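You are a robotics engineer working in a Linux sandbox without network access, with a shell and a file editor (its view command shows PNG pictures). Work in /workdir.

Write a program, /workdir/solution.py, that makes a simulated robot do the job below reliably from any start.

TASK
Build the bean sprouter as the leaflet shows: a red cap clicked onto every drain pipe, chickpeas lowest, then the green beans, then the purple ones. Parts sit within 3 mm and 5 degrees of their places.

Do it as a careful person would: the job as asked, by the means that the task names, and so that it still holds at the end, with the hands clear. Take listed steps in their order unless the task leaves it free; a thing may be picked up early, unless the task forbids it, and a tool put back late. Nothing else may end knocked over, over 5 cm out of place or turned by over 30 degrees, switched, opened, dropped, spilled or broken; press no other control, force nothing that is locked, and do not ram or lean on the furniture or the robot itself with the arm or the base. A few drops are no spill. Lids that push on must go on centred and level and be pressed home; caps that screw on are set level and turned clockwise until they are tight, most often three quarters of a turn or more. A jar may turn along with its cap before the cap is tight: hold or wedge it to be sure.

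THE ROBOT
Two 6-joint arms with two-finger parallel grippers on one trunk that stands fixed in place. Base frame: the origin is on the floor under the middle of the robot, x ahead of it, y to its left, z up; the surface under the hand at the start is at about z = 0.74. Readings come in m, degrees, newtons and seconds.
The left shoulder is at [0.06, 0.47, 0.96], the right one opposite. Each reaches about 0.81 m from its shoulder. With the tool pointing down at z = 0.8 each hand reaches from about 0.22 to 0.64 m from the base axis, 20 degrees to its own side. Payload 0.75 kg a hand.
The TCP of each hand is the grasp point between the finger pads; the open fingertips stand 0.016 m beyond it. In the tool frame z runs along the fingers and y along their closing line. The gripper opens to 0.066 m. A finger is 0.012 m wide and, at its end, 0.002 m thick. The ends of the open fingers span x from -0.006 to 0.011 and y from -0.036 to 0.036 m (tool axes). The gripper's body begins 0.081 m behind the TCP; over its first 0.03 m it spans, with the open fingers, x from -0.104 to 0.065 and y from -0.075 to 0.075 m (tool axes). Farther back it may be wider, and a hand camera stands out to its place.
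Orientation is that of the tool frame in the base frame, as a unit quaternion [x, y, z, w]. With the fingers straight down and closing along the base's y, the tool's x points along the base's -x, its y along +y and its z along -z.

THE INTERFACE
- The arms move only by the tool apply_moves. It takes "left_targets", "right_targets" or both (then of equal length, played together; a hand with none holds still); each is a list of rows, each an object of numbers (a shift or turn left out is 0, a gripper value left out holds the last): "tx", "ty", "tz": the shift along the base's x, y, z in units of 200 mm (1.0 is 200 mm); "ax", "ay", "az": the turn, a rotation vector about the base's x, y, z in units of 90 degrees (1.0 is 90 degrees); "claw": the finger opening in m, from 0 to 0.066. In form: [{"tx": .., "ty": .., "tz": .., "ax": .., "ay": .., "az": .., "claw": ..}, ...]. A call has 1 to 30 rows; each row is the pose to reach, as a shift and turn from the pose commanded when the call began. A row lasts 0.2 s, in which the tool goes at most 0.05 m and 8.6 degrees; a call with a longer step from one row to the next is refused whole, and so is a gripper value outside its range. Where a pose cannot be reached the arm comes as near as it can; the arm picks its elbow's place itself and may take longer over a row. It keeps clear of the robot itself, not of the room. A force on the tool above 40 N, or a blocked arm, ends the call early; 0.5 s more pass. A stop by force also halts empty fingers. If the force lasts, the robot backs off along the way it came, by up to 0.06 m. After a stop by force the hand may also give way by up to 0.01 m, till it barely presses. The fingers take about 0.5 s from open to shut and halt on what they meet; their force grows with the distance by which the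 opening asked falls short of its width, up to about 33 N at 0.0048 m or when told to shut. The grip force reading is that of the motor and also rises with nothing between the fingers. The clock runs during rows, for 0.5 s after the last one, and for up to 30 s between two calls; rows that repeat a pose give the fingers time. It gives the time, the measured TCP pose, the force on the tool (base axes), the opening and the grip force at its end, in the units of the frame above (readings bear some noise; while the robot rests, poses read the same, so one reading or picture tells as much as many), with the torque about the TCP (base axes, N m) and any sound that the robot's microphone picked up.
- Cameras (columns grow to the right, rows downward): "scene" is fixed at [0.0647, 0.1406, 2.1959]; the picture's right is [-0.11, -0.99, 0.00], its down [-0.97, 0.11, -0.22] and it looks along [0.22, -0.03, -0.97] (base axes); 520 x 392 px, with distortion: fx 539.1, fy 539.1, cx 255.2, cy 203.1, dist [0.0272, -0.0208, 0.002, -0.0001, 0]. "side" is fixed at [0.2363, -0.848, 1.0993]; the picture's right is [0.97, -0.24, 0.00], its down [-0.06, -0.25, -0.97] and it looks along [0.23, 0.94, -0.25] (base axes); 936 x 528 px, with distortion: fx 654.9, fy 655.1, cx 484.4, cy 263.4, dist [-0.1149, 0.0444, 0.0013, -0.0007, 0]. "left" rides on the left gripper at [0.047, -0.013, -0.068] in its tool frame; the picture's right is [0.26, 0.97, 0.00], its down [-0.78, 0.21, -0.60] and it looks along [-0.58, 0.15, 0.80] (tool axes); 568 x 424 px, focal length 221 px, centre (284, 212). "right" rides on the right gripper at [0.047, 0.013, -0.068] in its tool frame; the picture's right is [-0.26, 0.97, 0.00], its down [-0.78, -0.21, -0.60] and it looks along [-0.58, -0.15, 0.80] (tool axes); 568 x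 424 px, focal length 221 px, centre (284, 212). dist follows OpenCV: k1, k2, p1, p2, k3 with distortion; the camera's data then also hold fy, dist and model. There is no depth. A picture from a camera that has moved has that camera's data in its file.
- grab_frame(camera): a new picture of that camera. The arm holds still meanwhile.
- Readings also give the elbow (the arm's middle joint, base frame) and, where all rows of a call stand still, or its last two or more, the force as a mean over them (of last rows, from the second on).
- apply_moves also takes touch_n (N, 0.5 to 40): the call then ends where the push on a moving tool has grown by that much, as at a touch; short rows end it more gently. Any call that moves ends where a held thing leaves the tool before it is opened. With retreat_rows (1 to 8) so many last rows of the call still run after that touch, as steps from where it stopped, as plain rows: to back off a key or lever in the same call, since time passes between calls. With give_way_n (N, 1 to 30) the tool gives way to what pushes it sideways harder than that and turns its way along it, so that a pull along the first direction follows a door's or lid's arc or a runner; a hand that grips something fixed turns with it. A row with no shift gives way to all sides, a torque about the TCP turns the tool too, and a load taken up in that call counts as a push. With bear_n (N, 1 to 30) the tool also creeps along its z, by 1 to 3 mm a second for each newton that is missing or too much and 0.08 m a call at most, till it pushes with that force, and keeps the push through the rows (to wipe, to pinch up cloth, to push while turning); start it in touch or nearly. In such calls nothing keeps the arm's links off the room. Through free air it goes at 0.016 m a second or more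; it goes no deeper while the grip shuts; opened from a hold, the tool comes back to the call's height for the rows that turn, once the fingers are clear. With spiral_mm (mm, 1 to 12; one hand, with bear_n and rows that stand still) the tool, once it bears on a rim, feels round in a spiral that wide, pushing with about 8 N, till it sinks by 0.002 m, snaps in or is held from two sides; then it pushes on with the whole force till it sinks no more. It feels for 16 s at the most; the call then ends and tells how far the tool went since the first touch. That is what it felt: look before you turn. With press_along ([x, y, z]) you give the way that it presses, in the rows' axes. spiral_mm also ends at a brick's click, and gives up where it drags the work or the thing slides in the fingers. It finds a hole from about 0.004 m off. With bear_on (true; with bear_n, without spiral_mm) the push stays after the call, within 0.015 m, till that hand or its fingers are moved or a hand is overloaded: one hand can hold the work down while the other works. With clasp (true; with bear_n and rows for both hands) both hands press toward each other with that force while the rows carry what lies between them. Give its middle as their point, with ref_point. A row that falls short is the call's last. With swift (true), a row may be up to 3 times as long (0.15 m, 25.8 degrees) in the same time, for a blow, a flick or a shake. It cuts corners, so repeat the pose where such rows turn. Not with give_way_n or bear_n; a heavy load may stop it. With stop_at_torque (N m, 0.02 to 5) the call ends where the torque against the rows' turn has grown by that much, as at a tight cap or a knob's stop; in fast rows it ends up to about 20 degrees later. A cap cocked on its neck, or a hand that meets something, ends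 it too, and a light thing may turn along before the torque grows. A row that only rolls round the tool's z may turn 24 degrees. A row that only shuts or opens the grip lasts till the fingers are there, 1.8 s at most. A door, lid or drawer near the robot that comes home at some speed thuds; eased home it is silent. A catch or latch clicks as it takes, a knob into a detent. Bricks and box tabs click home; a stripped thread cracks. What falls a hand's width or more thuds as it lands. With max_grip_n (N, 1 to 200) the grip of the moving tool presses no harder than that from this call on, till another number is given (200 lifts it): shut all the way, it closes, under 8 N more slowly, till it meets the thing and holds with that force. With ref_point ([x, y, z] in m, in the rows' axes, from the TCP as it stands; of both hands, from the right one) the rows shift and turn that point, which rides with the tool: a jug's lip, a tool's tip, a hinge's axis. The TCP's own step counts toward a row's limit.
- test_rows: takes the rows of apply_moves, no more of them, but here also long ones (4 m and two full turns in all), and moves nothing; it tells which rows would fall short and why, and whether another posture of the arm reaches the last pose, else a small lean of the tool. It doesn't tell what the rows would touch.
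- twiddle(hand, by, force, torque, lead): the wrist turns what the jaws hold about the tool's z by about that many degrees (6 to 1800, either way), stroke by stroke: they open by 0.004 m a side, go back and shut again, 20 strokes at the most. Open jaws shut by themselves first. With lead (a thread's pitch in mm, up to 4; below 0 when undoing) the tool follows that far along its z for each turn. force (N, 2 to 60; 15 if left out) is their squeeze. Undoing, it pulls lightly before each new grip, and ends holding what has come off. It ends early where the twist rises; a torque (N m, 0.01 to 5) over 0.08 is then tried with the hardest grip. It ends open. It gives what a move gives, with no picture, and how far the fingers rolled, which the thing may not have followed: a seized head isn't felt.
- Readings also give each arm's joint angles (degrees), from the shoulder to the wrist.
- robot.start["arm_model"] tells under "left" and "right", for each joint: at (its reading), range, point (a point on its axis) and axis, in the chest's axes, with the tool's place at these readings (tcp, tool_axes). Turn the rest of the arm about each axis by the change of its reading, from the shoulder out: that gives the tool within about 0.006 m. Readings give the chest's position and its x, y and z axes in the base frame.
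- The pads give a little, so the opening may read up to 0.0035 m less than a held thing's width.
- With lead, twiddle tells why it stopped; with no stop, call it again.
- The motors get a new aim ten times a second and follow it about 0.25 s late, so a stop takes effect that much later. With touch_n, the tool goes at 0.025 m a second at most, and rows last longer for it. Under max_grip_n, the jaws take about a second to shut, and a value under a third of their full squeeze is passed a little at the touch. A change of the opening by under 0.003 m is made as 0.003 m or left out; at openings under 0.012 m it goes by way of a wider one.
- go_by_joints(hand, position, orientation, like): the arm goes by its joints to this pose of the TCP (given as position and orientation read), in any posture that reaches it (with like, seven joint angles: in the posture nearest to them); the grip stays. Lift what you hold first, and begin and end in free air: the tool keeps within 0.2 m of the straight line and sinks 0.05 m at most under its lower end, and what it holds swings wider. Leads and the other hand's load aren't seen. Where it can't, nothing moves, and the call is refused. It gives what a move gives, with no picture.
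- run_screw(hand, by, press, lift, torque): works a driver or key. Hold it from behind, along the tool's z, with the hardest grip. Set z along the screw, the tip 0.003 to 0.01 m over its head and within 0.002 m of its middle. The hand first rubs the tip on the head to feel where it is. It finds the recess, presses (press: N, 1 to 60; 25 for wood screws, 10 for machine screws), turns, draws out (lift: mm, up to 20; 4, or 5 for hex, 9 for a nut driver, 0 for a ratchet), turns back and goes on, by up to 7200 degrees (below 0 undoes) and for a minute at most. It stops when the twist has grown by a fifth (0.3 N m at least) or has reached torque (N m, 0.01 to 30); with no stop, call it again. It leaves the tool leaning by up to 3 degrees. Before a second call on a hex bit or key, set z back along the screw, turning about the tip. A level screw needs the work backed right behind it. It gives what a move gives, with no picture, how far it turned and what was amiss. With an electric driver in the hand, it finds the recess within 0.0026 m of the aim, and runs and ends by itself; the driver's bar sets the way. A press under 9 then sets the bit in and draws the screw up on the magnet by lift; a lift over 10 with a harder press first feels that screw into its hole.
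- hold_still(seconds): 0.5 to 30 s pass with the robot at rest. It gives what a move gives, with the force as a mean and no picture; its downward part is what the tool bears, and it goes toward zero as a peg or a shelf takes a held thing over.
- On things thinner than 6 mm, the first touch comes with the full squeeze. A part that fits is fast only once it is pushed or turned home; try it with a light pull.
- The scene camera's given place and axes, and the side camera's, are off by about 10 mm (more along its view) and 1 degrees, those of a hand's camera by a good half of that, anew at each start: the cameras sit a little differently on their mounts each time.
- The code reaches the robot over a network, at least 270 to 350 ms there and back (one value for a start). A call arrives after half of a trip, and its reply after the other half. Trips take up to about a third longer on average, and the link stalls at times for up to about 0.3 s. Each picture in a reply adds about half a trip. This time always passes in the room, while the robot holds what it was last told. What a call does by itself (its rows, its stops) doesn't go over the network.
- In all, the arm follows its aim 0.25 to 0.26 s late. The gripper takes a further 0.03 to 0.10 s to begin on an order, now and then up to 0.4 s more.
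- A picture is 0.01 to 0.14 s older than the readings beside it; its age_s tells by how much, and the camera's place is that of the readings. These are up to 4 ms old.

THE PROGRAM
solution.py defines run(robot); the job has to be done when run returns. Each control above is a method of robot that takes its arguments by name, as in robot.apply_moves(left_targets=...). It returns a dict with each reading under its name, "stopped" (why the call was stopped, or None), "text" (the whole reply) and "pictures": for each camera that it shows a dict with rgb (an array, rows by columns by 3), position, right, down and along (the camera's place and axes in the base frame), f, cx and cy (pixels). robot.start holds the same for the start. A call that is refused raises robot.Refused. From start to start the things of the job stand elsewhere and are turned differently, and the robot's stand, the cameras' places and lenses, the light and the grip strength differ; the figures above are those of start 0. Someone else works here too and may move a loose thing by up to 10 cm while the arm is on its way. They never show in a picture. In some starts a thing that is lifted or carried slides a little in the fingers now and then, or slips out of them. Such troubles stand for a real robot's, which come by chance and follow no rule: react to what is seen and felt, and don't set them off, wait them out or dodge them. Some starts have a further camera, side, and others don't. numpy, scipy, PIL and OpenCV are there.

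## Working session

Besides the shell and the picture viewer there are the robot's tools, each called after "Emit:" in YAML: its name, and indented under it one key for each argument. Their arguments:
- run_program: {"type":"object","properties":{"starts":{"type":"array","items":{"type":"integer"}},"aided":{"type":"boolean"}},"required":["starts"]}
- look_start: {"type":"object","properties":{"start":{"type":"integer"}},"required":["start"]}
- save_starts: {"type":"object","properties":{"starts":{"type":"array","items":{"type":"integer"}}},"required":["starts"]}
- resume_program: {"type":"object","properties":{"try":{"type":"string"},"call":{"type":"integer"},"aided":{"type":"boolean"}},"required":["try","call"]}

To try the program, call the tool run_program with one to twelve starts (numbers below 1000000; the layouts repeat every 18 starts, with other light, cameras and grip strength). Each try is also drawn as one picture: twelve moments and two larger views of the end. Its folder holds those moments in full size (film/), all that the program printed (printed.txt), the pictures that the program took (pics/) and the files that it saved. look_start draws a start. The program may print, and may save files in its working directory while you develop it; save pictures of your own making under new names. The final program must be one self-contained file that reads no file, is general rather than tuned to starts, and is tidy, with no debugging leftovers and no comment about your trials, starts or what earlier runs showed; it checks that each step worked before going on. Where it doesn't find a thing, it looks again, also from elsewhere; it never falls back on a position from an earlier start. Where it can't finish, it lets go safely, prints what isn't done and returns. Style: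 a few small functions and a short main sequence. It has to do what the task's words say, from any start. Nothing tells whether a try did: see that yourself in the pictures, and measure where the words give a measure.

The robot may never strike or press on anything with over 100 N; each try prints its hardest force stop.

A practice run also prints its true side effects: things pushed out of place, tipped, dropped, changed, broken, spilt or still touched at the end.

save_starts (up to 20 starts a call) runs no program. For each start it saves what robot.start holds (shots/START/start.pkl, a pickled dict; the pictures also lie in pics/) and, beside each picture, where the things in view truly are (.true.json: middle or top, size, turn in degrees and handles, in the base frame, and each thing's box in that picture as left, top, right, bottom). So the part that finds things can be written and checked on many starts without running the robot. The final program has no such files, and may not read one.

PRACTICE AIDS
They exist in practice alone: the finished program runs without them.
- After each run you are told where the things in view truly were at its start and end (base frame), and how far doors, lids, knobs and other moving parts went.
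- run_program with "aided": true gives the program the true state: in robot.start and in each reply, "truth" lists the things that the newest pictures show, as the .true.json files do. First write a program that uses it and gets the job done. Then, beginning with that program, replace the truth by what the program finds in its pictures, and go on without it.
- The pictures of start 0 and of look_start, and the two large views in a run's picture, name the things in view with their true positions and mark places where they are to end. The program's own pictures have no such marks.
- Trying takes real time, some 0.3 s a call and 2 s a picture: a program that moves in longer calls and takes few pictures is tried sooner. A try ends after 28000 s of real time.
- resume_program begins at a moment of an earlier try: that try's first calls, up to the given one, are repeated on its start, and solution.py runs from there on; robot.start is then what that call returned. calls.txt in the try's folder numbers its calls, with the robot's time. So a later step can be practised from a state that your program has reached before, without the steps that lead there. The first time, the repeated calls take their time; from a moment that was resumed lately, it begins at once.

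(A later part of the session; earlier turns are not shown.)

```bash
cd /workdir; ls; wc -l src/*.py
```

```text
ba.py
base.py
build.py
dev.py
exp1.py
exp2.py
exp3.py
exp4.py
exp5.py
fake.py
fric.py
hook.py
hook_old.py
hull.py
kin.py
kinfit.py
log.pkl
mont.py
pics
prof.py
prof2.py
profile_rz.py
runs
runs_003_start0.cam
runs_003_start6.cam
scn.py
shots
showrec.py
sim.py
solution.py
src
start0
t1.py
t10.py
t11.py
t2.py
t3.py
t4.py
t5.py
t6.py
t7.py
t8.py
t9.py
truecam.py
v
x1.py
x2.py
x3.py
x4.py
x5.py
  185 src/a_head.py
  192 src/b_view.py
   86 src/c_cap.py
   36 src/d_survey.py
  165 src/e_arm.py
  189 src/f_plan.py
  109 src/g_look.py
  117 src/h_hand.py
  245 src/i_task.py
 1324 total
```

```bash
cd /workdir; cat src/a_head.py src/b_view.py src/c_cap.py
```

```text
"""Builds the bean sprouter in the leaflet's order with two soft arms and their cameras."""
from contextlib import suppress
from dataclasses import dataclass, replace

import cv2
import numpy as np
from numpy.linalg import inv
from scipy import ndimage
from scipy.optimize import least_squares
from scipy.signal import fftconvolve
from scipy.spatial.transform import Rotation

MM = 0.001
DEG = np.pi / 180
X, Y, Z = np.eye(3)
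SKEW = np.pad(np.cross(np.eye(3), np.eye(3)[:, None]), ((0, 0), (0, 1), (0, 1)))
TABLE, BOARD = 0.740, 0.752


class Failed(Exception):
    """A step that did not work out."""


# ---------------------------------------------------------------- geometry

def norm(vector):
    return np.sqrt(np.einsum("...i,...i", vector, vector))


def unit(vector):
    return vector / (norm(vector)[..., None] + 1e-30)


def angle(a, b):
    return np.arctan2(norm(np.cross(a, b)), (a * b).sum(-1))


def shift(vector):
    """Poses (4 x 4) that shift by the given vectors."""
    pose = np.tile(np.eye(4), np.shape(vector)[:-1] + (1, 1))
    pose[..., :3, 3] = vector
    return pose


def turn(vector):
    """Poses that turn by the given rotation vectors."""
    by = norm(vector)[..., None, None]
    skew = np.tensordot(unit(np.asarray(vector)), SKEW, 1)
    return np.eye(4) + np.sin(by) * skew + (1 - np.cos(by)) * skew @ skew


def spin(axis, by):
    return turn(np.multiply.outer(by, axis))


def swing(a, b):
    """The smallest turn that takes direction a to direction b."""
    axis = np.cross(a, b)
    return spin(unit(axis) if norm(axis) > 1e-9 else X, angle(a, b))


def rotvec(pose):
    return Rotation.from_matrix(pose[..., :3, :3]).as_rotvec()


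def origin(pose):
    return pose[..., :3, 3]


def carry(pose, points):
    """The points, moved by one pose or by each of many."""
    return points @ np.swapaxes(pose[..., :3, :3], -1, -2) + (origin(pose)[..., None, :] if pose.ndim > 2 else origin(pose))


def product(*sets):
    """Every way of chaining one pose of each set."""
    poses = np.eye(4)[None]
    for more in sets:
        poses = (poses[:, None] @ np.reshape(more, (-1, 4, 4))).reshape(-1, 4, 4)
    return poses


def ring(count):
    return spin(Z, np.arange(count) * 2 * np.pi / count)


# ---------------------------------------------------------------- the parts

@dataclass
class Shape:
    """A round part in mm: circles (r, z) that show as edges, solid rings (r0, r1, z0, z1)
    and discs (r, z) with their tint (the logarithms of red and of blue over green)."""
    radius: float
    height: float
    circles: tuple
    solids: tuple
    tints: tuple = ()
    clear: bool = False
    rough: bool = False

    @property
    def contrast(self):
        return 3.0 if self.clear else 8.0


WHITE, WOOD = (0.01, -0.03), (0.22, -0.33)
WALLS = ((53, 56, 7, 44), (0, 52, 0, 3), (0, 4, 0, 18))
SIEVE = 47.5, 28, ((47, 7.5), (47.5, 1), (15, 28), (10.5, 28)), ((0, 47, 0, 7), (0, 15, 0, 28))
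SHAPES = {
    "tank": Shape(56, 44, ((56, 44), (53, 44), (56, 7), (53, 11), (3.4, 18)), WALLS, ((45, 20, (-0.42, 0.25)),)),
    "green beans": Shape(*SIEVE, ((45, 10, (-0.18, -0.44)),), rough=True),
    "purple beans": Shape(*SIEVE, ((45, 10, (0.37, 0.06)),), rough=True),
    "lid": Shape(57, 36, ((57, 9), (13, 35)), ((0, 57, 6, 9), (0, 13, 22, 35)), ((55, 9, WHITE), (11, 35, WOOD))),
    "base": Shape(62, 45, ((57, 45), (53, 45), (53, 6), (62, 0)), ((53, 57, 0, 45),), ((45, 20, WHITE),)),
    "chickpeas": Shape(*SIEVE, ((45, 10, (0.17, -0.33)),), rough=True),
    "tier": Shape(56, 44, ((56, 44), (53, 44), (56, 7), (53, 11), (52, 6), (3.4, 18)), WALLS, clear=True),
    "cap": Shape(9, 24, ((9, 0), (9, 21), (6, 24)), ((0, 9, 0, 24),)),
}
BOWLS = ("base", "tier", "tank")


@dataclass(eq=False)
class Part:
    """A part's place: the middle of its foot (a cap's mouth) and its axis from there up."""
    kind: str
    foot: np.ndarray
    axis: np.ndarray
    quality: float = 0.0

    @property
    def shape(self):
        return SHAPES[self.kind]

    @property
    def top(self):
        return self.foot + self.axis * self.shape.height * MM

    @property
    def middle(self):
        return (self.foot + self.top) / 2

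    @property
    def lean(self):
        return angle(self.axis, Z)

    @property
    def frame(self):
        """A pose at the foot with z along the axis and y level."""
        return shift(self.foot) @ spin(Z, np.arctan2(self.axis[1], self.axis[0])) @ spin(Y, self.lean)

    def moved(self, pose):
        return replace(self, foot=carry(pose, self.foot), axis=pose[:3, :3] @ self.axis)

    def onto(self, other):
        """The smallest move that takes this part to another's place."""
        return shift(other.middle) @ swing(self.axis, other.axis) @ shift(-self.middle)

    def outline(self, count):
        """Points on the part's circles, and the circles' directions there."""
        out = (swing(Z, self.axis) @ ring(count))[:, :3, 0]
        points = [self.foot + (r * out + z * self.axis) * MM for r, z in self.shape.circles]
        return np.array(points), np.cross(self.axis, out)

    def hides(self, points, eye):
        """Which of the points lie behind the part's opaque rings, as seen from the eye."""
        axes = self.frame[:3, :3]
        start = (points - self.foot) @ axes / MM
        ray = (eye - points) @ axes / MM
        flat = ray[..., :2] / np.maximum(ray[..., 2:], 1e-6)
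        nearest = start[..., 2] - (start[..., :2] * flat).sum(-1) / ((flat ** 2).sum(-1) + 1e-9)
        hidden = np.zeros(nearest.shape, bool)
        for r0, r1, z0, z1 in () if self.shape.clear else self.shape.solids:
            low = np.maximum(start[..., 2] + 1.0, z0)
            at = [norm(start[..., :2] + flat * (z - start[..., 2])[..., None])
                  for z in (low, np.full_like(low, z1), np.clip(nearest, low, z1))]
            hidden |= (low < z1) & (at[2] < r1 - 0.1) & (np.maximum(at[0], at[1]) > r0 + 0.1)
        return hidden

    def distance(self, points):
        """How far the points are from the part, at the least."""
        local = (points - self.foot) / MM
        z = local @ self.axis
        r = norm(local - z[..., None] * self.axis)
        return MM * np.min([np.maximum(np.maximum(r - r1, r0 - r if r0 else -r1), np.maximum(z - z1, z0 - z))
                            for r0, r1, z0, z1 in self.shape.solids], 0)


# ---------------------------------------------------------------- pictures

def camera_pose(picture):
    pose = shift(picture["position"])
    pose[:3, :3] = Rotation.from_matrix(np.c_[picture["right"], picture["down"], picture["along"]]).as_matrix()
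    return pose


class View:
    """A picture with its camera's pose; `free` marks what the fingers do not cover."""

    def __init__(self, picture, pose, joints=None):
        rgb = picture["rgb"]
        self.pose, self.joints = pose, joints
        self.focal = np.array([picture["f"], picture.get("fy", picture["f"])])
        self.centre = np.array([picture["cx"], picture["cy"]])
        if "dist" in picture:
            lens = np.r_[np.c_[np.diag(self.focal), self.centre], [Z]]
            rgb = cv2.undistort(rgb, lens, np.array(picture["dist"], float))
        self.rgb = rgb.astype(np.float32)
        smooth = cv2.GaussianBlur(self.rgb, (0, 0), 1.0)
        bright = smooth.max(2)
        dark = (bright < 0.33 * np.percentile(bright, 95)) & (np.ptp(smooth, axis=2) < 0.4 * bright + 8)
        dark = ndimage.binary_opening(np.pad(dark, 3, mode="edge"), iterations=2)[3:-3, 3:-3]
        labels, _ = ndimage.label(dark)
        fingers = dark & np.isin(labels, labels[-1])
        self.free = ~ndimage.binary_dilation(fingers, iterations=3, border_value=1)

    @property
    def eye(self):
        return origin(self.pose)

    def pixels(self, local):
        return local[..., :2] / np.maximum(local[..., 2:], 1e-3) * self.focal + self.centre

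    def project(self, points):
        return self.pixels((points - self.eye) @ self.pose[:3, :3])

    def on_level(self, pixel, z):
        """Where the ray through a pixel meets the level z."""
        ray = self.pose[:3, :3] @ np.r_[(pixel - self.centre) / self.focal, 1]
        return self.eye + ray * (z - self.eye[2]) / ray[2]

    def balanced(self):
        """Takes the colour cast off the picture, going by its pale patches."""
        bright = self.rgb.max(2)
        pale = (np.ptp(self.rgb, axis=2) < 0.25 * bright) & (bright > 120) & (bright < 250)
        white = np.median(self.rgb[pale], 0) if pale.any() else np.ones(3)
        self.rgb = self.rgb * np.float32(white[1] / white)
        return self

    def sees(self, pixels):
        return sample(self.free.astype(np.float32), pixels) > 0.99


def sample(image, pixels):
    pixels = np.clip(pixels, -9, 9999).astype(np.float32)
    return cv2.remap(image, pixels[..., 0], pixels[..., 1], cv2.INTER_LINEAR)


def edge_strips(view, pixels, normals, offsets, blur):
    """How sharply the colour changes across each circle, at offsets along its normals."""
    count = len(pixels[0])
    across = pixels[..., None, :] + offsets[:, None] * normals[..., None, :]
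    across = across.reshape(-1, len(offsets), 2)
    seen = view.sees(across).reshape(-1, count, len(offsets))
    colour = sample(cv2.GaussianBlur(view.rgb, (0, 0), blur), across).reshape(seen.shape + (3,))
    slope = np.gradient(colour, offsets, axis=2) * seen[..., None]
    slope = ndimage.uniform_filter1d(slope, 5, axis=1, mode="wrap")
    return (norm(slope) * seen).reshape(-1, len(offsets)), seen.reshape(-1, len(offsets))


def fit_round(view, guess, spread, held=None):
    """Fits a part's circles to the picture; spread is the guess's doubt (across, along, lean)."""
    rng = np.random.default_rng(0)
    sigma = np.array([spread[0], spread[0], spread[1], spread[2], spread[2]])
    frame = swing(Z, guess.axis)[:3, :3]
    pivot = guess.shape.circles[0][1] * MM

    def posed(change):
        axis = turn(frame[:, :2] @ change[3:])[:3, :3] @ guess.axis
        return replace(guess, foot=guess.foot + frame @ change[:3] + (guess.axis - axis) * pivot, axis=axis)

    def linearised(change):
        part = posed(change)
        points, along = part.outline(180)
        pixels = view.project(points)
        normals = unit(view.project(points + 1e-4 * along) - pixels)[..., ::-1] * [1, -1]
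        shifts = [view.project(posed(change + 1e-5 * step).outline(180)[0]) - pixels for step in np.eye(5)]
        slopes = np.stack([(shift * normals).sum(-1).ravel() * 1e5 for shift in shifts], 1)
        shown = ~part.hides(points, view.eye) & view.sees(pixels)
        if held is not None:
            shown &= ~held.hides(points, view.eye)
        return pixels, normals, slopes, shown.ravel()

    change, search = np.zeros(5), sigma.copy()
    while True:
        pixels, normals, slopes, shown = linearised(change)
        if shown.sum() < 40:
            return replace(guess, quality=0.0)
        reach = max(np.median(norm(slopes[shown] * search)), 1.0)
        blur = max(reach / 8, 0.7)
        offsets = np.linspace(-3 * reach - 5, 3 * reach + 5, 121)
        strips, seen = edge_strips(view, pixels, normals, offsets, blur)
        strips = strips * blur / (strips * blur + guess.shape.contrast)
        width = (4 * blur + 2) / (offsets[1] - offsets[0])
        strips = (strips - ndimage.gaussian_filter1d(strips, width, axis=1)) * seen
        rows = np.flatnonzero(shown)[::3]
        tries = rng.normal(size=(4000, 5)) * search
        for shrink in 0.4 * 0.7 ** np.arange(6):
            columns = np.interp(tries @ slopes[rows].T, offsets, np.arange(121)).round().astype(int)
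            score = strips[rows, columns].mean(1) - 0.002 * (((change + tries) / sigma) ** 2).sum(1)
            best = tries[np.argsort(-score)[:30]]
            tries = np.r_[best, np.repeat(best, 25, 0) + rng.normal(size=(750, 5)) * search * shrink]
        change = change + best[0]
        if reach < 3:
            break
        search = np.minimum(search, 0.3 * reach / np.sqrt((slopes[shown] ** 2).mean(0)))
    offsets = np.linspace(-2, 2, 17)
    for _ in range(3):
        pixels, normals, slopes, shown = linearised(change)
        strips, _ = edge_strips(view, pixels, normals, offsets, 0.6)
        peak, strength = offsets[strips.argmax(1)], strips.max(1)
        weight = shown * (abs(peak) < 2) * strength / (strength + guess.shape.contrast)
        pull = weight / (1 + (peak / 0.8) ** 2) / 10
        system = (slopes.T * pull) @ slopes + np.diag(sigma ** -2)
        change = change + np.linalg.solve(system, slopes.T @ (pull * peak) - change / sigma ** 2)
    quality = (weight * (abs(peak) <= 1)).sum() / max(shown.sum(), 150)
    return replace(posed(change), quality=quality)


def top_view(view, grid, level):
    """The picture laid flat on a level, and where it shows anything."""
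    pixels = view.project(grid + level * Z)
    return sample(view.rgb, pixels), view.sees(pixels)


def flat_grid(low, high, step):
    xs, ys = np.meshgrid(np.arange(low[0], high[0], step), np.arange(low[1], high[1], step), indexing="ij")
    return np.stack([xs, ys, 0 * xs], -1)


def ring_scores(view, shape, grid, level, blur=1.3):
    """For each place of the grid, how well the shape's circles fit the edges around it."""
    step = norm(grid[0, 1] - grid[0, 0]) / MM
    offsets = np.arange(-int(70 / step), int(70 / step) + 1) * step
    around = offsets[:, None] + 1j * offsets
    scores = []
    for r, z in shape.circles:
        image, seen = top_view(view, grid, level + z * MM)
        dx, dy = np.gradient(cv2.GaussianBlur(image, (0, 0), blur), axis=(0, 1))
        edges = ((dx + 1j * dy) ** 2).sum(-1) * ndimage.binary_erosion(seen, iterations=2)
        kernel = np.exp(-((abs(around) - r) / (blur * step)) ** 2 - 2j * np.angle(around))
        edges /= abs(edges) + (shape.contrast / 2 / blur) ** 2
        scores.append(fftconvolve(edges, kernel, "same").real / abs(kernel).sum())
    return np.mean(scores, 0)


def tint_scores(view, grid, level, radius, tint):
    """For each place of the grid, how near the colour around it is to a tint."""
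    size = 2 * int(0.75 * radius / norm(grid[0, 1] - grid[0, 0])) + 1
    logs = np.log(top_view(view, grid, level)[0] + 5)
    return np.exp(-(norm(cv2.blur(logs[..., ::2] - logs[..., 1:2], (size, size)) - tint) / 0.28) ** 2)


def part_scores(view, shape, grid, level):
    scores = ring_scores(view, shape, grid, level).clip(0)
    for r, z, tint in shape.tints:
        scores *= tint_scores(view, grid, level + z * MM, r * MM, tint)
    if shape.rough:
        corners = cv2.cornerMinEigenVal(np.log(top_view(view, grid, level + 10 * MM)[0][..., 1] + 5), 3)
        scores *= cv2.blur(np.minimum(np.sqrt(abs(corners)) / 0.02, 1), (27, 27))
    return scores


def peaks(scores, count, apart):
    """The places of the highest scores that lie apart."""
    rows, columns = np.nonzero(scores == ndimage.maximum_filter(scores, apart))
    best = np.argsort(-scores[rows, columns])[:count]
    return rows[best], columns[best]


def find_round(view, guess, within, lean):
    """Looks for a round part that stands within some distance of the guess."""
    grid = flat_grid(guess.foot - within - 0.07, guess.foot + within + 0.07, 2 * MM)
    scores = part_scores(view, guess.shape, grid, guess.foot[2])
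    scores[norm((grid - guess.foot)[..., :2]) > within] = -1
    fits = [fit_round(view, replace(guess, foot=spot + guess.foot * Z), (5 * MM, 8 * MM, lean))
            for spot in grid[peaks(scores, 3, 7)]]
    return max(fits, key=lambda fit: fit.quality)


# ---------------------------------------------------------------- caps in a picture

def redness(rgb):
    return rgb @ np.float32([1, -2.2, 1.2])


def red_spots(view, level):
    """The pixels at the middle of the compact red patches that are about as large as a cap."""
    smooth = cv2.GaussianBlur(view.rgb, (0, 0), 0.7)
    red = redness(smooth)
    labels, _ = ndimage.label((red > 0.2 * smooth[..., 0]) & (red > 20))
    spots = []
    for label, box in enumerate(ndimage.find_objects(labels), 1):
        patch = ndimage.binary_fill_holes(labels[box] == label)
        pixels = np.argwhere(patch)[:, ::-1] + [box[1].start, box[0].start]
        pixel = pixels.mean(0)
        size = (view.on_level(pixel, level) - view.eye) @ view.pose[:3, 2] / MM / view.focal[0]
        r, g, b = np.median(smooth[box][patch], 0)
        compact = np.mean(norm(pixels - pixel) ** 2) < 0.3 * len(pixels)
        if size > 0 and 150 < len(pixels) * size ** 2 < 1100 and compact and g - b > -0.12 * (r - g):
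            spots.append(pixel)
    return spots


def cap_edge(view, middle):
    """Points on the outline of the cap around a place."""
    size = view.focal[0] * MM / ((middle - view.eye) @ view.pose[:3, 2])
    steps = np.arange(3 * size, 22 * size, 0.25)
    rays = view.project(middle) + ring(90)[:, None, :2, 0] * steps[:, None]
    red = sample(redness(cv2.GaussianBlur(view.rgb, (0, 0), 0.6)), rays)
    fall = -ndimage.gaussian_filter1d(red, 2, axis=1, order=1)
    inside = np.cumsum(red < 0.2 * np.median(red[:, :8]), axis=1) < 8
    later = np.maximum.accumulate((red * inside)[:, ::-1], axis=1)[:, ::-1]
    edge = rays[np.arange(90), (fall * inside * (later <= red + 5)).argmax(1)]
    return edge[(edge > 1).all(1) & (edge < np.array(view.rgb.shape[1::-1]) - 2).all(1)]


def fit_cap(view, edge, guess, spread):
    """Fits a cap's outline to edge points; spread is the guess's doubt (3 shifts, 2 turns in its frame)."""
    def posed(change):
        axis = (guess.frame @ turn(np.r_[change[3:], 0]))[:3, 2]
        return replace(guess, foot=guess.middle + change[:3] - axis * norm(guess.top - guess.middle), axis=axis)

    def misfit(values):
        pixels = view.project(posed(values[:5] * spread).outline(32)[0]).reshape(-1, 2)
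        hull = cv2.convexHull(pixels.astype(np.float32), returnPoints=False)[:, 0]
        normals = unit(pixels[np.roll(hull, -1)] - pixels[hull])[:, ::-1] * [1, -1]
        off = ((edge[:, None] - pixels[hull]) * normals).sum(-1).max(1) + 0.3 + 0.2 * values[5]
        return np.r_[1.5 * off / (1 + (off / 0.7) ** 2) ** 0.375, values]

    fit = least_squares(misfit, np.zeros(6), max_nfev=25)
    cap = posed(fit.x[:5] * spread)
    return replace(cap, quality=float(np.mean(abs(fit.fun[:-6]) < 0.8)) - 0.01 * (fit.x ** 2).sum()), fit.cost


def hole_misfit(view, cap):
    """How badly the darkness of the end that faces the camera agrees with its being the mouth."""
    facing = unit(view.eye - cap.middle) @ cap.axis
    end = cap.top if facing > 0 else cap.foot
    red = cv2.GaussianBlur(view.rgb[..., 0], (0, 0), 1.0)
    around = view.project(end + (cap.frame @ ring(12))[:, :3, 0] * 5.7 * MM)
    dark = 1 - sample(red, view.project(end)[None, None]).item() / np.median(sample(red, around[None]))
    return np.clip(abs(facing) * 4 - 1, 0, 1) * np.clip((dark - 0.25) * np.sign(facing) * 8, -1, 1)


def resting_caps(view, pixel, edge, level):
    """The ways in which a cap seen at a pixel may rest on a level, each with its misfit."""
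    axes = [Z, -Z] + list(ring(8)[:, :3, 0])
    for axis in axes:
        middle = view.on_level(pixel, level + (12 if axis[2] else 9) * MM)
        spread = np.r_[8 * MM, 8 * MM, 0.5 * MM, 0.3 * DEG if axis[2] else 40 * DEG, 0.3 * DEG]
        cap, misfit = fit_cap(view, edge, Part("cap", middle - axis * 12 * MM, axis), spread)
        yield misfit + 12 * hole_misfit(view, cap), cap


def find_cap(view, near, within, levels):
    """The cap that rests on one of the levels nearest to a place, or None."""
    spots = [(norm(view.on_level(pixel, near[2]) - near), pixel) for pixel in red_spots(view, near[2])]
    off, pixel = min(spots, key=lambda spot: spot[0], default=(np.inf, None))
    if off > within:
        return None
    edge = cap_edge(view, view.on_level(pixel, near[2]))
    ways = [way for level in levels for way in resting_caps(view, edge.mean(0), edge, level)]
    return min(ways, key=lambda way: way[0])[1]
```

```bash
cd /workdir; cat src/d_survey.py src/e_arm.py src/f_plan.py
```

```text
# ---------------------------------------------------------------- the table as a whole

AREA = flat_grid((0.18, -0.68), (0.78, 0.68), 2.5 * MM)
BOARD_HALF = np.array([0.1675, 0.145])


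def find_boards(view):
    """The poses of the two rectangles of a board's size that cover the most wood."""
    turns = spin(Z, np.arange(-30, 30.1, 1.5) * DEG)
    grids = [carry(shift(0.48 * X) @ pose, flat_grid((-0.4, -0.7), (0.4, 0.7), 2.5 * MM)) for pose in turns]
    wood = np.array([(tint_scores(view, grid, BOARD, 0, WOOD) - 0.6).clip(-0.1, 0.1) for grid in grids])
    wood = ndimage.uniform_filter(wood, np.r_[1, np.round(BOARD_HALF / (1.25 * MM)).astype(int) | 1])
    for _ in range(2):
        way, row, column = np.unravel_index(wood.argmax(), wood.shape)
        yield shift(grids[way][row, column]) @ turns[way]
        wood -= [norm(grid - grids[way][row, column]) < 0.25 for grid in grids]


def spot_parts(view, bench, kinds):
    """The parts of the given kinds that a picture of the whole table shows beside the stack."""
    parts, free = [], bench.likely(AREA) * ~bench.behind_stack(view, AREA)
    for kind, shape in list(SHAPES.items())[:-1]:
        scores = part_scores(view, shape, AREA, BOARD) if kind in kinds else 0
        scores *= np.where(bench.over_boards(AREA) < 0, 0.6, 1) if kind == "base" else 1
        for _ in range(kinds.count(kind)):
            best = np.unravel_index((scores * free).argmax(), free.shape)
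            if scores[best] * free[best] > 0.05:
                parts.append(Part(kind, AREA[best] + bench.level(AREA[best]) * Z, Z, scores[best] * free[best]))
                free *= norm(AREA - AREA[best]) > (shape.radius + 35) * MM
    for pixel in red_spots(view, BOARD + 9 * MM) if "cap" in kinds else ():
        spot = view.on_level(pixel, BOARD + 9 * MM)
        if bench.likely(spot) > 0.3 and not bench.behind_stack(view, spot, 0):
            parts.append(Part("cap", spot + (bench.level(spot) - spot[2]) * Z, Z, bench.likely(spot)))
    return parts


# ---------------------------------------------------------------- the arms

UPPER, KINK, FOREARM, HAND = 0.30594, 11.31 * DEG, 0.3, 0.2
TIP, OPEN = 0.016, 0.066
LOWEST = np.array([-150, -98, 26, -170, 12, -170]) * DEG
HIGHEST = np.array([150, 66, 170, 170, 123, 170]) * DEG
SAG = np.array([0, 1.2, 0.3, 0.05, 0, 0]) * DEG
FRICTION = np.array([0.1, 0.95, 0.33, 0.1, 0.2, 0.15]) * DEG
STIFFNESS = np.array([5.5, 5.5, 5.5, 2.4, 2.4, 2.4]) / DEG


def forearm(heading, shoulder, elbow):
    """The wrist's pose from the shoulder, with x along the forearm."""
    return (spin(Z, heading) @ spin(Y, shoulder + KINK - np.pi / 2) @ shift(UPPER * X)
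            @ spin(Y, elbow - KINK) @ shift(FOREARM * X))


def forward(joints):
    """Tool poses from the shoulder for joint angles."""
    heading, shoulder, elbow, roll, pitch, twist = np.moveaxis(joints, -1, 0)
    return (forearm(heading, shoulder, elbow) @ spin(X, roll) @ spin(Y, pitch) @ spin(X, twist)
            @ spin(Y, np.pi / 2) @ shift(HAND * Z))


def backward(pose):
    """Joint angles for tool poses from the shoulder; out of reach, the elbow passes its limit."""
    x, y, z = np.moveaxis(origin(pose) - HAND * pose[..., :3, 2], -1, 0)
    bend = np.arccos(np.clip((x * x + y * y + z * z - UPPER ** 2 - FOREARM ** 2) / (2 * UPPER * FOREARM), -1, 0.98))
    shoulder = np.arctan2(np.hypot(x, y), z) - np.arctan2(FOREARM * np.sin(bend), UPPER + FOREARM * np.cos(bend))
    arm = np.arctan2(y, x), shoulder - KINK, bend + KINK
    m = np.swapaxes(forearm(*arm), -1, -2)[..., :3, :3] @ (pose @ spin(Y, -np.pi / 2))[..., :3, :3]
    return np.stack(arm + (np.arctan2(m[..., 1, 0], -m[..., 2, 0]), np.arccos(np.clip(m[..., 0, 0], -1, 1)),
                           np.arctan2(m[..., 0, 1], m[..., 0, 2])), -1)


def slack(joints):
    """How far the joints stay from their limits."""
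    return np.minimum(joints - LOWEST, HIGHEST - joints).min(-1)


def between(start, end, count):
    """Poses on the straight way from one to another."""
    share = np.arange(1, count + 1)[:, None] / count
    poses = turn(share * rotvec(end @ inv(start))) @ start
    poses[:, :3, 3] = origin(start) + share * (origin(end) - origin(start))
    return poses


class Arm:
    """One arm. Its `flaws` are the errors of its joints' zeros, camera mount and footing."""

    def __init__(self, robot, side):
        self.robot, self.side = robot, side
        self.sign = 1 if side == "left" else -1
        self.shoulder = np.round(robot.start["chest position"], 3) + robot.start["arm_model"][side]["point"][1]
        self.home = backward(shift([-0.04, -0.27 * self.sign, 0.09]) @ spin(Z, -95 * DEG * self.sign) @ spin(Y, np.pi))
        self.flaws, self.lag, self.doubt = np.zeros(15), SAG.copy(), 0.03
        self.claw, self.held, self.parked, self.snapped = OPEN, None, False, False
        self.read(robot.start)
        self.aim = self.joints.copy()
        picture = robot.start["pictures"][side]
        self.mount = inv(shift(self.shoulder) @ forward(self.joints)) @ camera_pose(picture)
        self.views = [View(picture, self.camera(self.joints))] * 2

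    def read(self, reply):
        turned = turn(Rotation.from_quat(reply[self.side + "_orientation"]).as_rotvec())
        self.joints = backward(shift(reply[self.side + "_position"] - self.shoulder) @ turned)
        self.width = reply[self.side + "_gripper_width"]
        self.reply = reply

    def tool(self, joints, flaws=None):
        flaws = self.flaws if flaws is None else flaws
        return shift(self.shoulder + flaws[12:]) @ forward(joints + flaws[:6])

    def lens(self, flaws):
        return shift(flaws[6:9]) @ self.mount @ turn(flaws[9:12])

    def camera(self, joints, flaws=None):
        return self.tool(joints, flaws) @ self.lens(self.flaws if flaws is None else flaws)

    def solve(self, pose):
        return backward(shift(-self.shoulder - self.flaws[12:]) @ pose) - self.flaws[:6]

    @property
    def pose(self):
        return self.tool(self.joints)

    def reach(self, points):
        """How far the points are from the shoulder, seen from above."""
        return norm((points - self.shoulder)[..., :2])

    def look(self):
        picture = self.robot.grab_frame(camera=self.side)["pictures"][self.side]
        view = View(picture, self.camera(self.joints), self.joints)
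        if self.held or self.claw == OPEN:
            self.views[bool(self.held)] = view
        return view

    def play(self, aims, **options):
        """Commands the joint angles one after the other; tells whether nothing stopped the arm."""
        rows = []
        for start, end in zip(np.r_[[self.aim], aims], aims):
            poses = forward(np.linspace(start, end, 11))
            steps = inv(poses[:-1]) @ poses[1:]
            count = int(10 * max(norm(origin(steps)).max() / 0.045, norm(rotvec(steps)).max() / (8 * DEG))) + 1
            rows.extend(np.linspace(start, end, count + 1)[1:])
        self.parked = False
        for batch in np.array_split(rows, len(rows) // 22 + 1):
            start, poses = forward(self.aim), forward(batch)
            moves = np.c_[(origin(poses) - origin(start)) / 0.2, rotvec(poses @ inv(start)) / (90 * DEG)]
            targets = [dict(zip(("tx", "ty", "tz", "ax", "ay", "az"), move), claw=float(self.claw))
                       for move in moves.tolist()]
            self.read(self.robot.apply_moves(**{self.side + "_targets": targets}, **options))
            self.snapped |= "snap" in str(self.reply.get("heard"))
            self.aim = self.joints.copy() if self.reply["stopped"] else batch[-1]
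            if self.reply["stopped"]:
                return False
        return True

    def follow(self, path, learn=True):
        """Goes along a path of joint angles, leading each joint by what its friction holds back."""
        lead = np.clip(np.diff(np.r_[[self.joints], path], axis=0) / (0.05 * DEG), -1, 1) * FRICTION
        if not self.play(np.r_[path + lead, [path[-1] + lead[-1]] * 2, [path[-1]]] - self.lag):
            raise Failed(f"the {self.side} arm was stopped: {self.reply['stopped']}")
        if learn:
            self.lag = self.lag + 0.5 * (self.joints - path[-1]) * (abs(lead[-1]) == FRICTION)

    def slide(self, goal, step=0.012, learn=True):
        """Goes straight to a pose."""
        way = inv(self.pose) @ goal
        count = int(max(norm(origin(way)) / step, norm(rotvec(way)) / (5 * DEG))) + 1
        path = self.solve(between(self.pose, goal, count))
        if slack(path).min() < min(slack(self.joints), 0) - 3 * DEG:
            raise Failed("the way is out of reach")
        self.follow(path, learn)

    def settle(self, goal, within):
        """Corrects the tool's pose until it rests near the goal; its height matters less."""
        for _ in range(5):
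            miss = norm((origin(self.pose) - origin(goal)) * [1, 1, 0.6]), norm(rotvec(inv(goal) @ self.pose)) * 0.06
            if max(miss) < within:
                return
            self.slide(goal)

    def press(self, goal, force):
        """Pushes straight down at a pose with about this force, then lets up."""
        joints = self.solve(goal)
        levers = (forward(joints + 1e-6 * np.eye(6)) - forward(joints))[:, 2, 3] / 1e-6
        lead = -levers * force / STIFFNESS - np.clip(levers / 0.05, -1, 1) * FRICTION
        return self.play(joints - self.lag + np.outer([0.3, 0.5, 0.7, 0.85, 1, 1, 1, 0.5, 0], lead))

    def grip(self, opening):
        self.claw = opening
        self.play(np.array([self.aim] * 4))

    def park(self):
        """Swings the empty hand back over the robot, out of the scene camera's view."""
        pose = forward(self.home)
        like = np.insert(self.home * [-self.sign, 1, 1, -self.sign, 1, -self.sign], 2, 0) / DEG
        self.read(self.robot.go_by_joints(
            hand=self.side, position=(self.shoulder + origin(pose)).tolist(),
            orientation=Rotation.from_matrix(pose[:3, :3]).as_quat().tolist(), like=like.tolist()))
        self.aim, self.lag, self.parked = self.home, SAG.copy(), True


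# ---------------------------------------------------------------- planning

LEAFLET, TRUNK = 0.67, (0.175, 0.84)
CLUTTER = BOARD + 0.044
LIFT = 0.06
WORST = 7.0
PEGS = np.array([[-0.145, 0.08, 0], [-0.145, -0.08, 0]])


def block(counts, near, far):
    """Points that fill a block between two rectangles (z, x0, x1, y0, y1), in mm."""
    u, v, w = (share.ravel() for share in np.meshgrid(*(np.linspace(0, 1, n) for n in counts)))
    z, x0, x1, y0, y1 = (np.array(near) + w[:, None] * np.subtract(far, near)).T
    return np.c_[x0 + u * (x1 - x0), y0 + v * (y1 - y0), z] * MM


FINGER = np.r_[block((3, 2, 10), (16, -6, 6, 0, 2), (-42, -27, 27, 0, 26)),
               block((3, 2, 2), (-57, -27, 27, 0, 30), (-72, -27, 27, 0, 30))]
BODY = np.r_[block((4, 8, 2), (-72, -22, 22, -75, 75), (-98, -33, 33, -75, 75)),
             block((2, 4, 2), (-70, 45, 65, -30, 30), (-95, 45, 65, -30, 30)),
             block((5, 3, 2), (-95, -105, -35, -22, 22), (-138, -112, -35, -22, 22)),
             block((3, 3, 4), (-125, -40, 40, -40, 40), (-235, -40, 40, -40, 40))]


def hand_points(opening, held=None):
    """The hand and what it holds as points in the tool frame, each with the room it needs."""
    finger = FINGER + opening / 2 * Y
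    points = np.r_[finger, finger * [1, -1, 1], BODY]
    room = np.interp(-points[:, 2], [-TIP, 0.07], [1 * MM, 8 * MM])
    if held:
        rim = held.outline(16)[0].reshape(-1, 3)
        return np.r_[points, rim], np.r_[room, np.full(len(rim), 5 * MM)]
    return points, room


def outside(board, points):
    """How far the points lie outside a board's outline, seen from above."""
    return (abs(carry(inv(board), points)[..., :2]) - BOARD_HALF).max(-1)


class Bench:
    """The arms, and what is known to stand on the table: boards, loose parts and the stack."""

    def __init__(self, robot):
        self.robot, self.arms = robot, [Arm(robot, "left"), Arm(robot, "right")]
        self.scene_flaws = np.zeros(6)
        self.boards, self.loose, self.stack = [], [], []

    @property
    def pegs(self):
        return np.concatenate([carry(board, PEGS) for board in self.boards]) * [1, 1, 0] + (BOARD + 4 * MM) * Z

    @property
    def bowl(self):
        """The uppermost bowl of the stack."""
        return [part for part in self.stack if part.kind in BOWLS][-1]

    def over_boards(self, points):
        return np.min([outside(board, points) for board in self.boards], 0)

    def level(self, points):
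        return np.where(self.over_boards(points) < 0, BOARD, TABLE)

    def levels(self, point):
        """The levels on which a small thing at the point may rest."""
        if self.stack and norm((point - self.bowl.foot)[:2]) < 52 * MM:
            return [self.bowl.foot[2] + 4 * MM]
        return [TABLE, BOARD] if abs(self.over_boards(point)) < 15 * MM else [self.level(point)]

    def likely(self, points):
        """How likely the job's things are at the points: on or between the boards, or not far off."""
        middle = shift(origin(np.mean(self.boards, 0)))
        away = np.minimum(self.over_boards(points), outside(middle, points)).clip(0)
        return np.exp(-(away / 0.15) ** 2 - ((points[..., 0] - middle[0, 3]).clip(0) / 0.23) ** 12)

    def behind_stack(self, view, points, room=0.03):
        """Whether the stack covers the points in a picture, or comes within some room of them."""
        covered = [norm((points - view.on_level(view.project(part.top), BOARD))[..., :2]) for part in self.stack]
        return np.min(covered + [norm(points) + 1], 0) < SHAPES["base"].radius * MM + room

    def gaps(self, points, skip=None, floor=TABLE):
        """The points' distances from the furniture (the first four rows) and from the parts near them."""
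        x, z = points[..., 0], points[..., 2]
        gaps = [z - floor, np.maximum(self.over_boards(points) - 3 * MM, z - BOARD),
                LEAFLET + (z - TABLE) / 2 - x, np.maximum(x - TRUNK[0], z - TRUNK[1])]
        for part in self.loose + self.stack:
            near = (z < part.top[2] + 0.06) & (abs(x - part.foot[0]) < 0.11) & (abs(points[..., 1] - part.foot[1]) < 0.11)
            if part is not skip and near.any():
                gaps.append(np.full_like(z, 0.1))
                gaps[-1][near] = part.distance(points[near])
        return np.array(gaps)

    def crowding(self, poses, hand, skip=None, floor=TABLE):
        """A cost for the hand coming close to things at each pose, endless where it touches."""
        gaps = (self.gaps(carry(poses, hand[0]), skip, floor) - hand[1]).min(-1)
        pegs = norm(carry(poses, hand[0][hand[0][:, 2] > 0])[:, :, None] - self.pegs).min((1, 2)) - 5 * MM
        return np.where(gaps.min(0) > 0, np.exp(-abs(np.r_[gaps[2:], [pegs]]) / (6 * MM)).sum(0), np.inf)


def strain(arm, poses, lift=LIFT):
    """A cost for the arm nearing its joints' limits at the poses or above them, endless beyond the limits."""
    room = np.minimum(slack(arm.solve(poses)), slack(arm.solve(shift(lift * Z) @ poses)))
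    return np.where(room > 0, np.exp(-abs(room) / (8 * DEG)), np.inf)


def choose(arm, bench, poses, costs, hand, skip=None, floor=TABLE, limit=WORST):
    """The least cost and its pose among those that the arm reaches from above, touching nothing."""
    lowest = (poses[:, 2, :3] @ hand[0].T - hand[1]).min(1) + poses[:, 2, 3]
    costs = costs + strain(arm, poses, LIFT * (floor == TABLE)) + 0.05 * norm(arm.solve(poses) - arm.joints)
    costs[lowest < np.maximum(floor, bench.level(origin(poses)))] = np.inf
    order, best = np.argsort(costs), (np.inf, None)
    for batch in np.array_split(order, len(order) // 20 + 1)[:60]:
        if costs[batch[0]] >= limit:
            break
        totals = costs[batch] + bench.crowding(poses[batch], hand, skip, floor)
        if totals.min() < limit:
            limit, _ = best = totals.min(), poses[batch[totals.argmin()]]
    return best


def swing_over(arm, bench, goal):
    """Swings the hand to the joint angles, as high over the things as the way needs."""
    points, room = hand_points(arm.claw, arm.held)
    ends = arm.tool(np.array([arm.joints, goal]))
    for rise in np.arange(0, 0.3, 0.02):
        high = shift(np.outer(ends[:, 2, 3].min() + rise - ends[:, 2, 3], Z).clip(0)) @ ends
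        high = arm.solve(high).clip(LOWEST, HIGHEST)
        gaps = bench.gaps(carry(arm.tool(np.linspace(*high, 30)), points), floor=CLUTTER) - room
        if np.delete(gaps, 2, 0).min() > arm.doubt:
            break
    path = np.r_[np.linspace(arm.joints, high[0], 3)[1:], np.linspace(high[1], goal, 3)]
    path = path[abs(np.diff(np.r_[[arm.joints], path], axis=0)).max(1) > 1e-6]
    if len(path):
        arm.follow(path)


def put_away(arm, bench):
    if not arm.parked:
        arm.claw = OPEN
        swing_over(arm, bench, arm.home)
        arm.park()


def travel(arm, bench, goal):
    """Takes the hand to a pose while the other arm is out of the way."""
    if goal is None:
        raise Failed(f"the {arm.side} arm has no way to get there")
    for other in bench.arms:
        if other is not arm:
            put_away(other, bench)
    swing_over(arm, bench, arm.solve(goal))


def downward(tilts):
    """Turns of the tool: fingers down, then tilted about their closing line."""
    return spin(Y, np.pi - np.array(tilts) * DEG)


LOOKS = product(ring(24), downward([-20, 0, 15, 30]))


def viewpoint(arm, bench, part, turns, costs, distance=0.16):
    """A pose with one of the given turns from which the hand's camera sees the part well."""
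    view, lens = arm.views[bool(arm.held)], arm.lens(arm.flaws)
    across = flat_grid((-0.9, -0.7), (0.91, 0.3), 0.15).reshape(-1, 3)
    spots = carry(lens, np.concatenate([unit(across + Z) * distance * more for more in (1, 1.25, 1.6)]))
    far = np.repeat([0, 0.3, 0.8], len(across)) + 0.3 * np.tile(norm(across + 0.3 * Y), 3)
    poses = product(shift(part.middle), turns, shift(-spots))
    costs = np.add.outer(costs, far).ravel()
    fine = slack(arm.solve(poses)) > 0
    poses, costs = poses[fine], costs[fine]
    if not len(poses):
        return None
    rim = part.outline(12)[0][:2].reshape(-1, 3)
    rim = part.middle + (rim - part.middle) * (1 + 10 / part.shape.radius)
    local = carry(inv(poses), rim)
    seen = view.sees(view.pixels(carry(inv(lens), local)))
    if arm.held:
        seen &= ~arm.held.hides(local, origin(lens))
    eyes = origin(poses @ lens)
    for other in bench.loose + bench.stack:
        if other is not part and norm(other.foot - part.foot) < 0.15:
            seen &= ~other.hides(part.top[None], eyes[:, None])
    slant = angle(eyes - part.middle, Z)
    costs = costs + 4 * (1 - seen.mean(1)) + (slant / (50 * DEG)) ** 4
    points, room = hand_points(arm.claw, arm.held)
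    return choose(arm, bench, poses, costs, (points, room + arm.doubt), floor=CLUTTER)[1]
```

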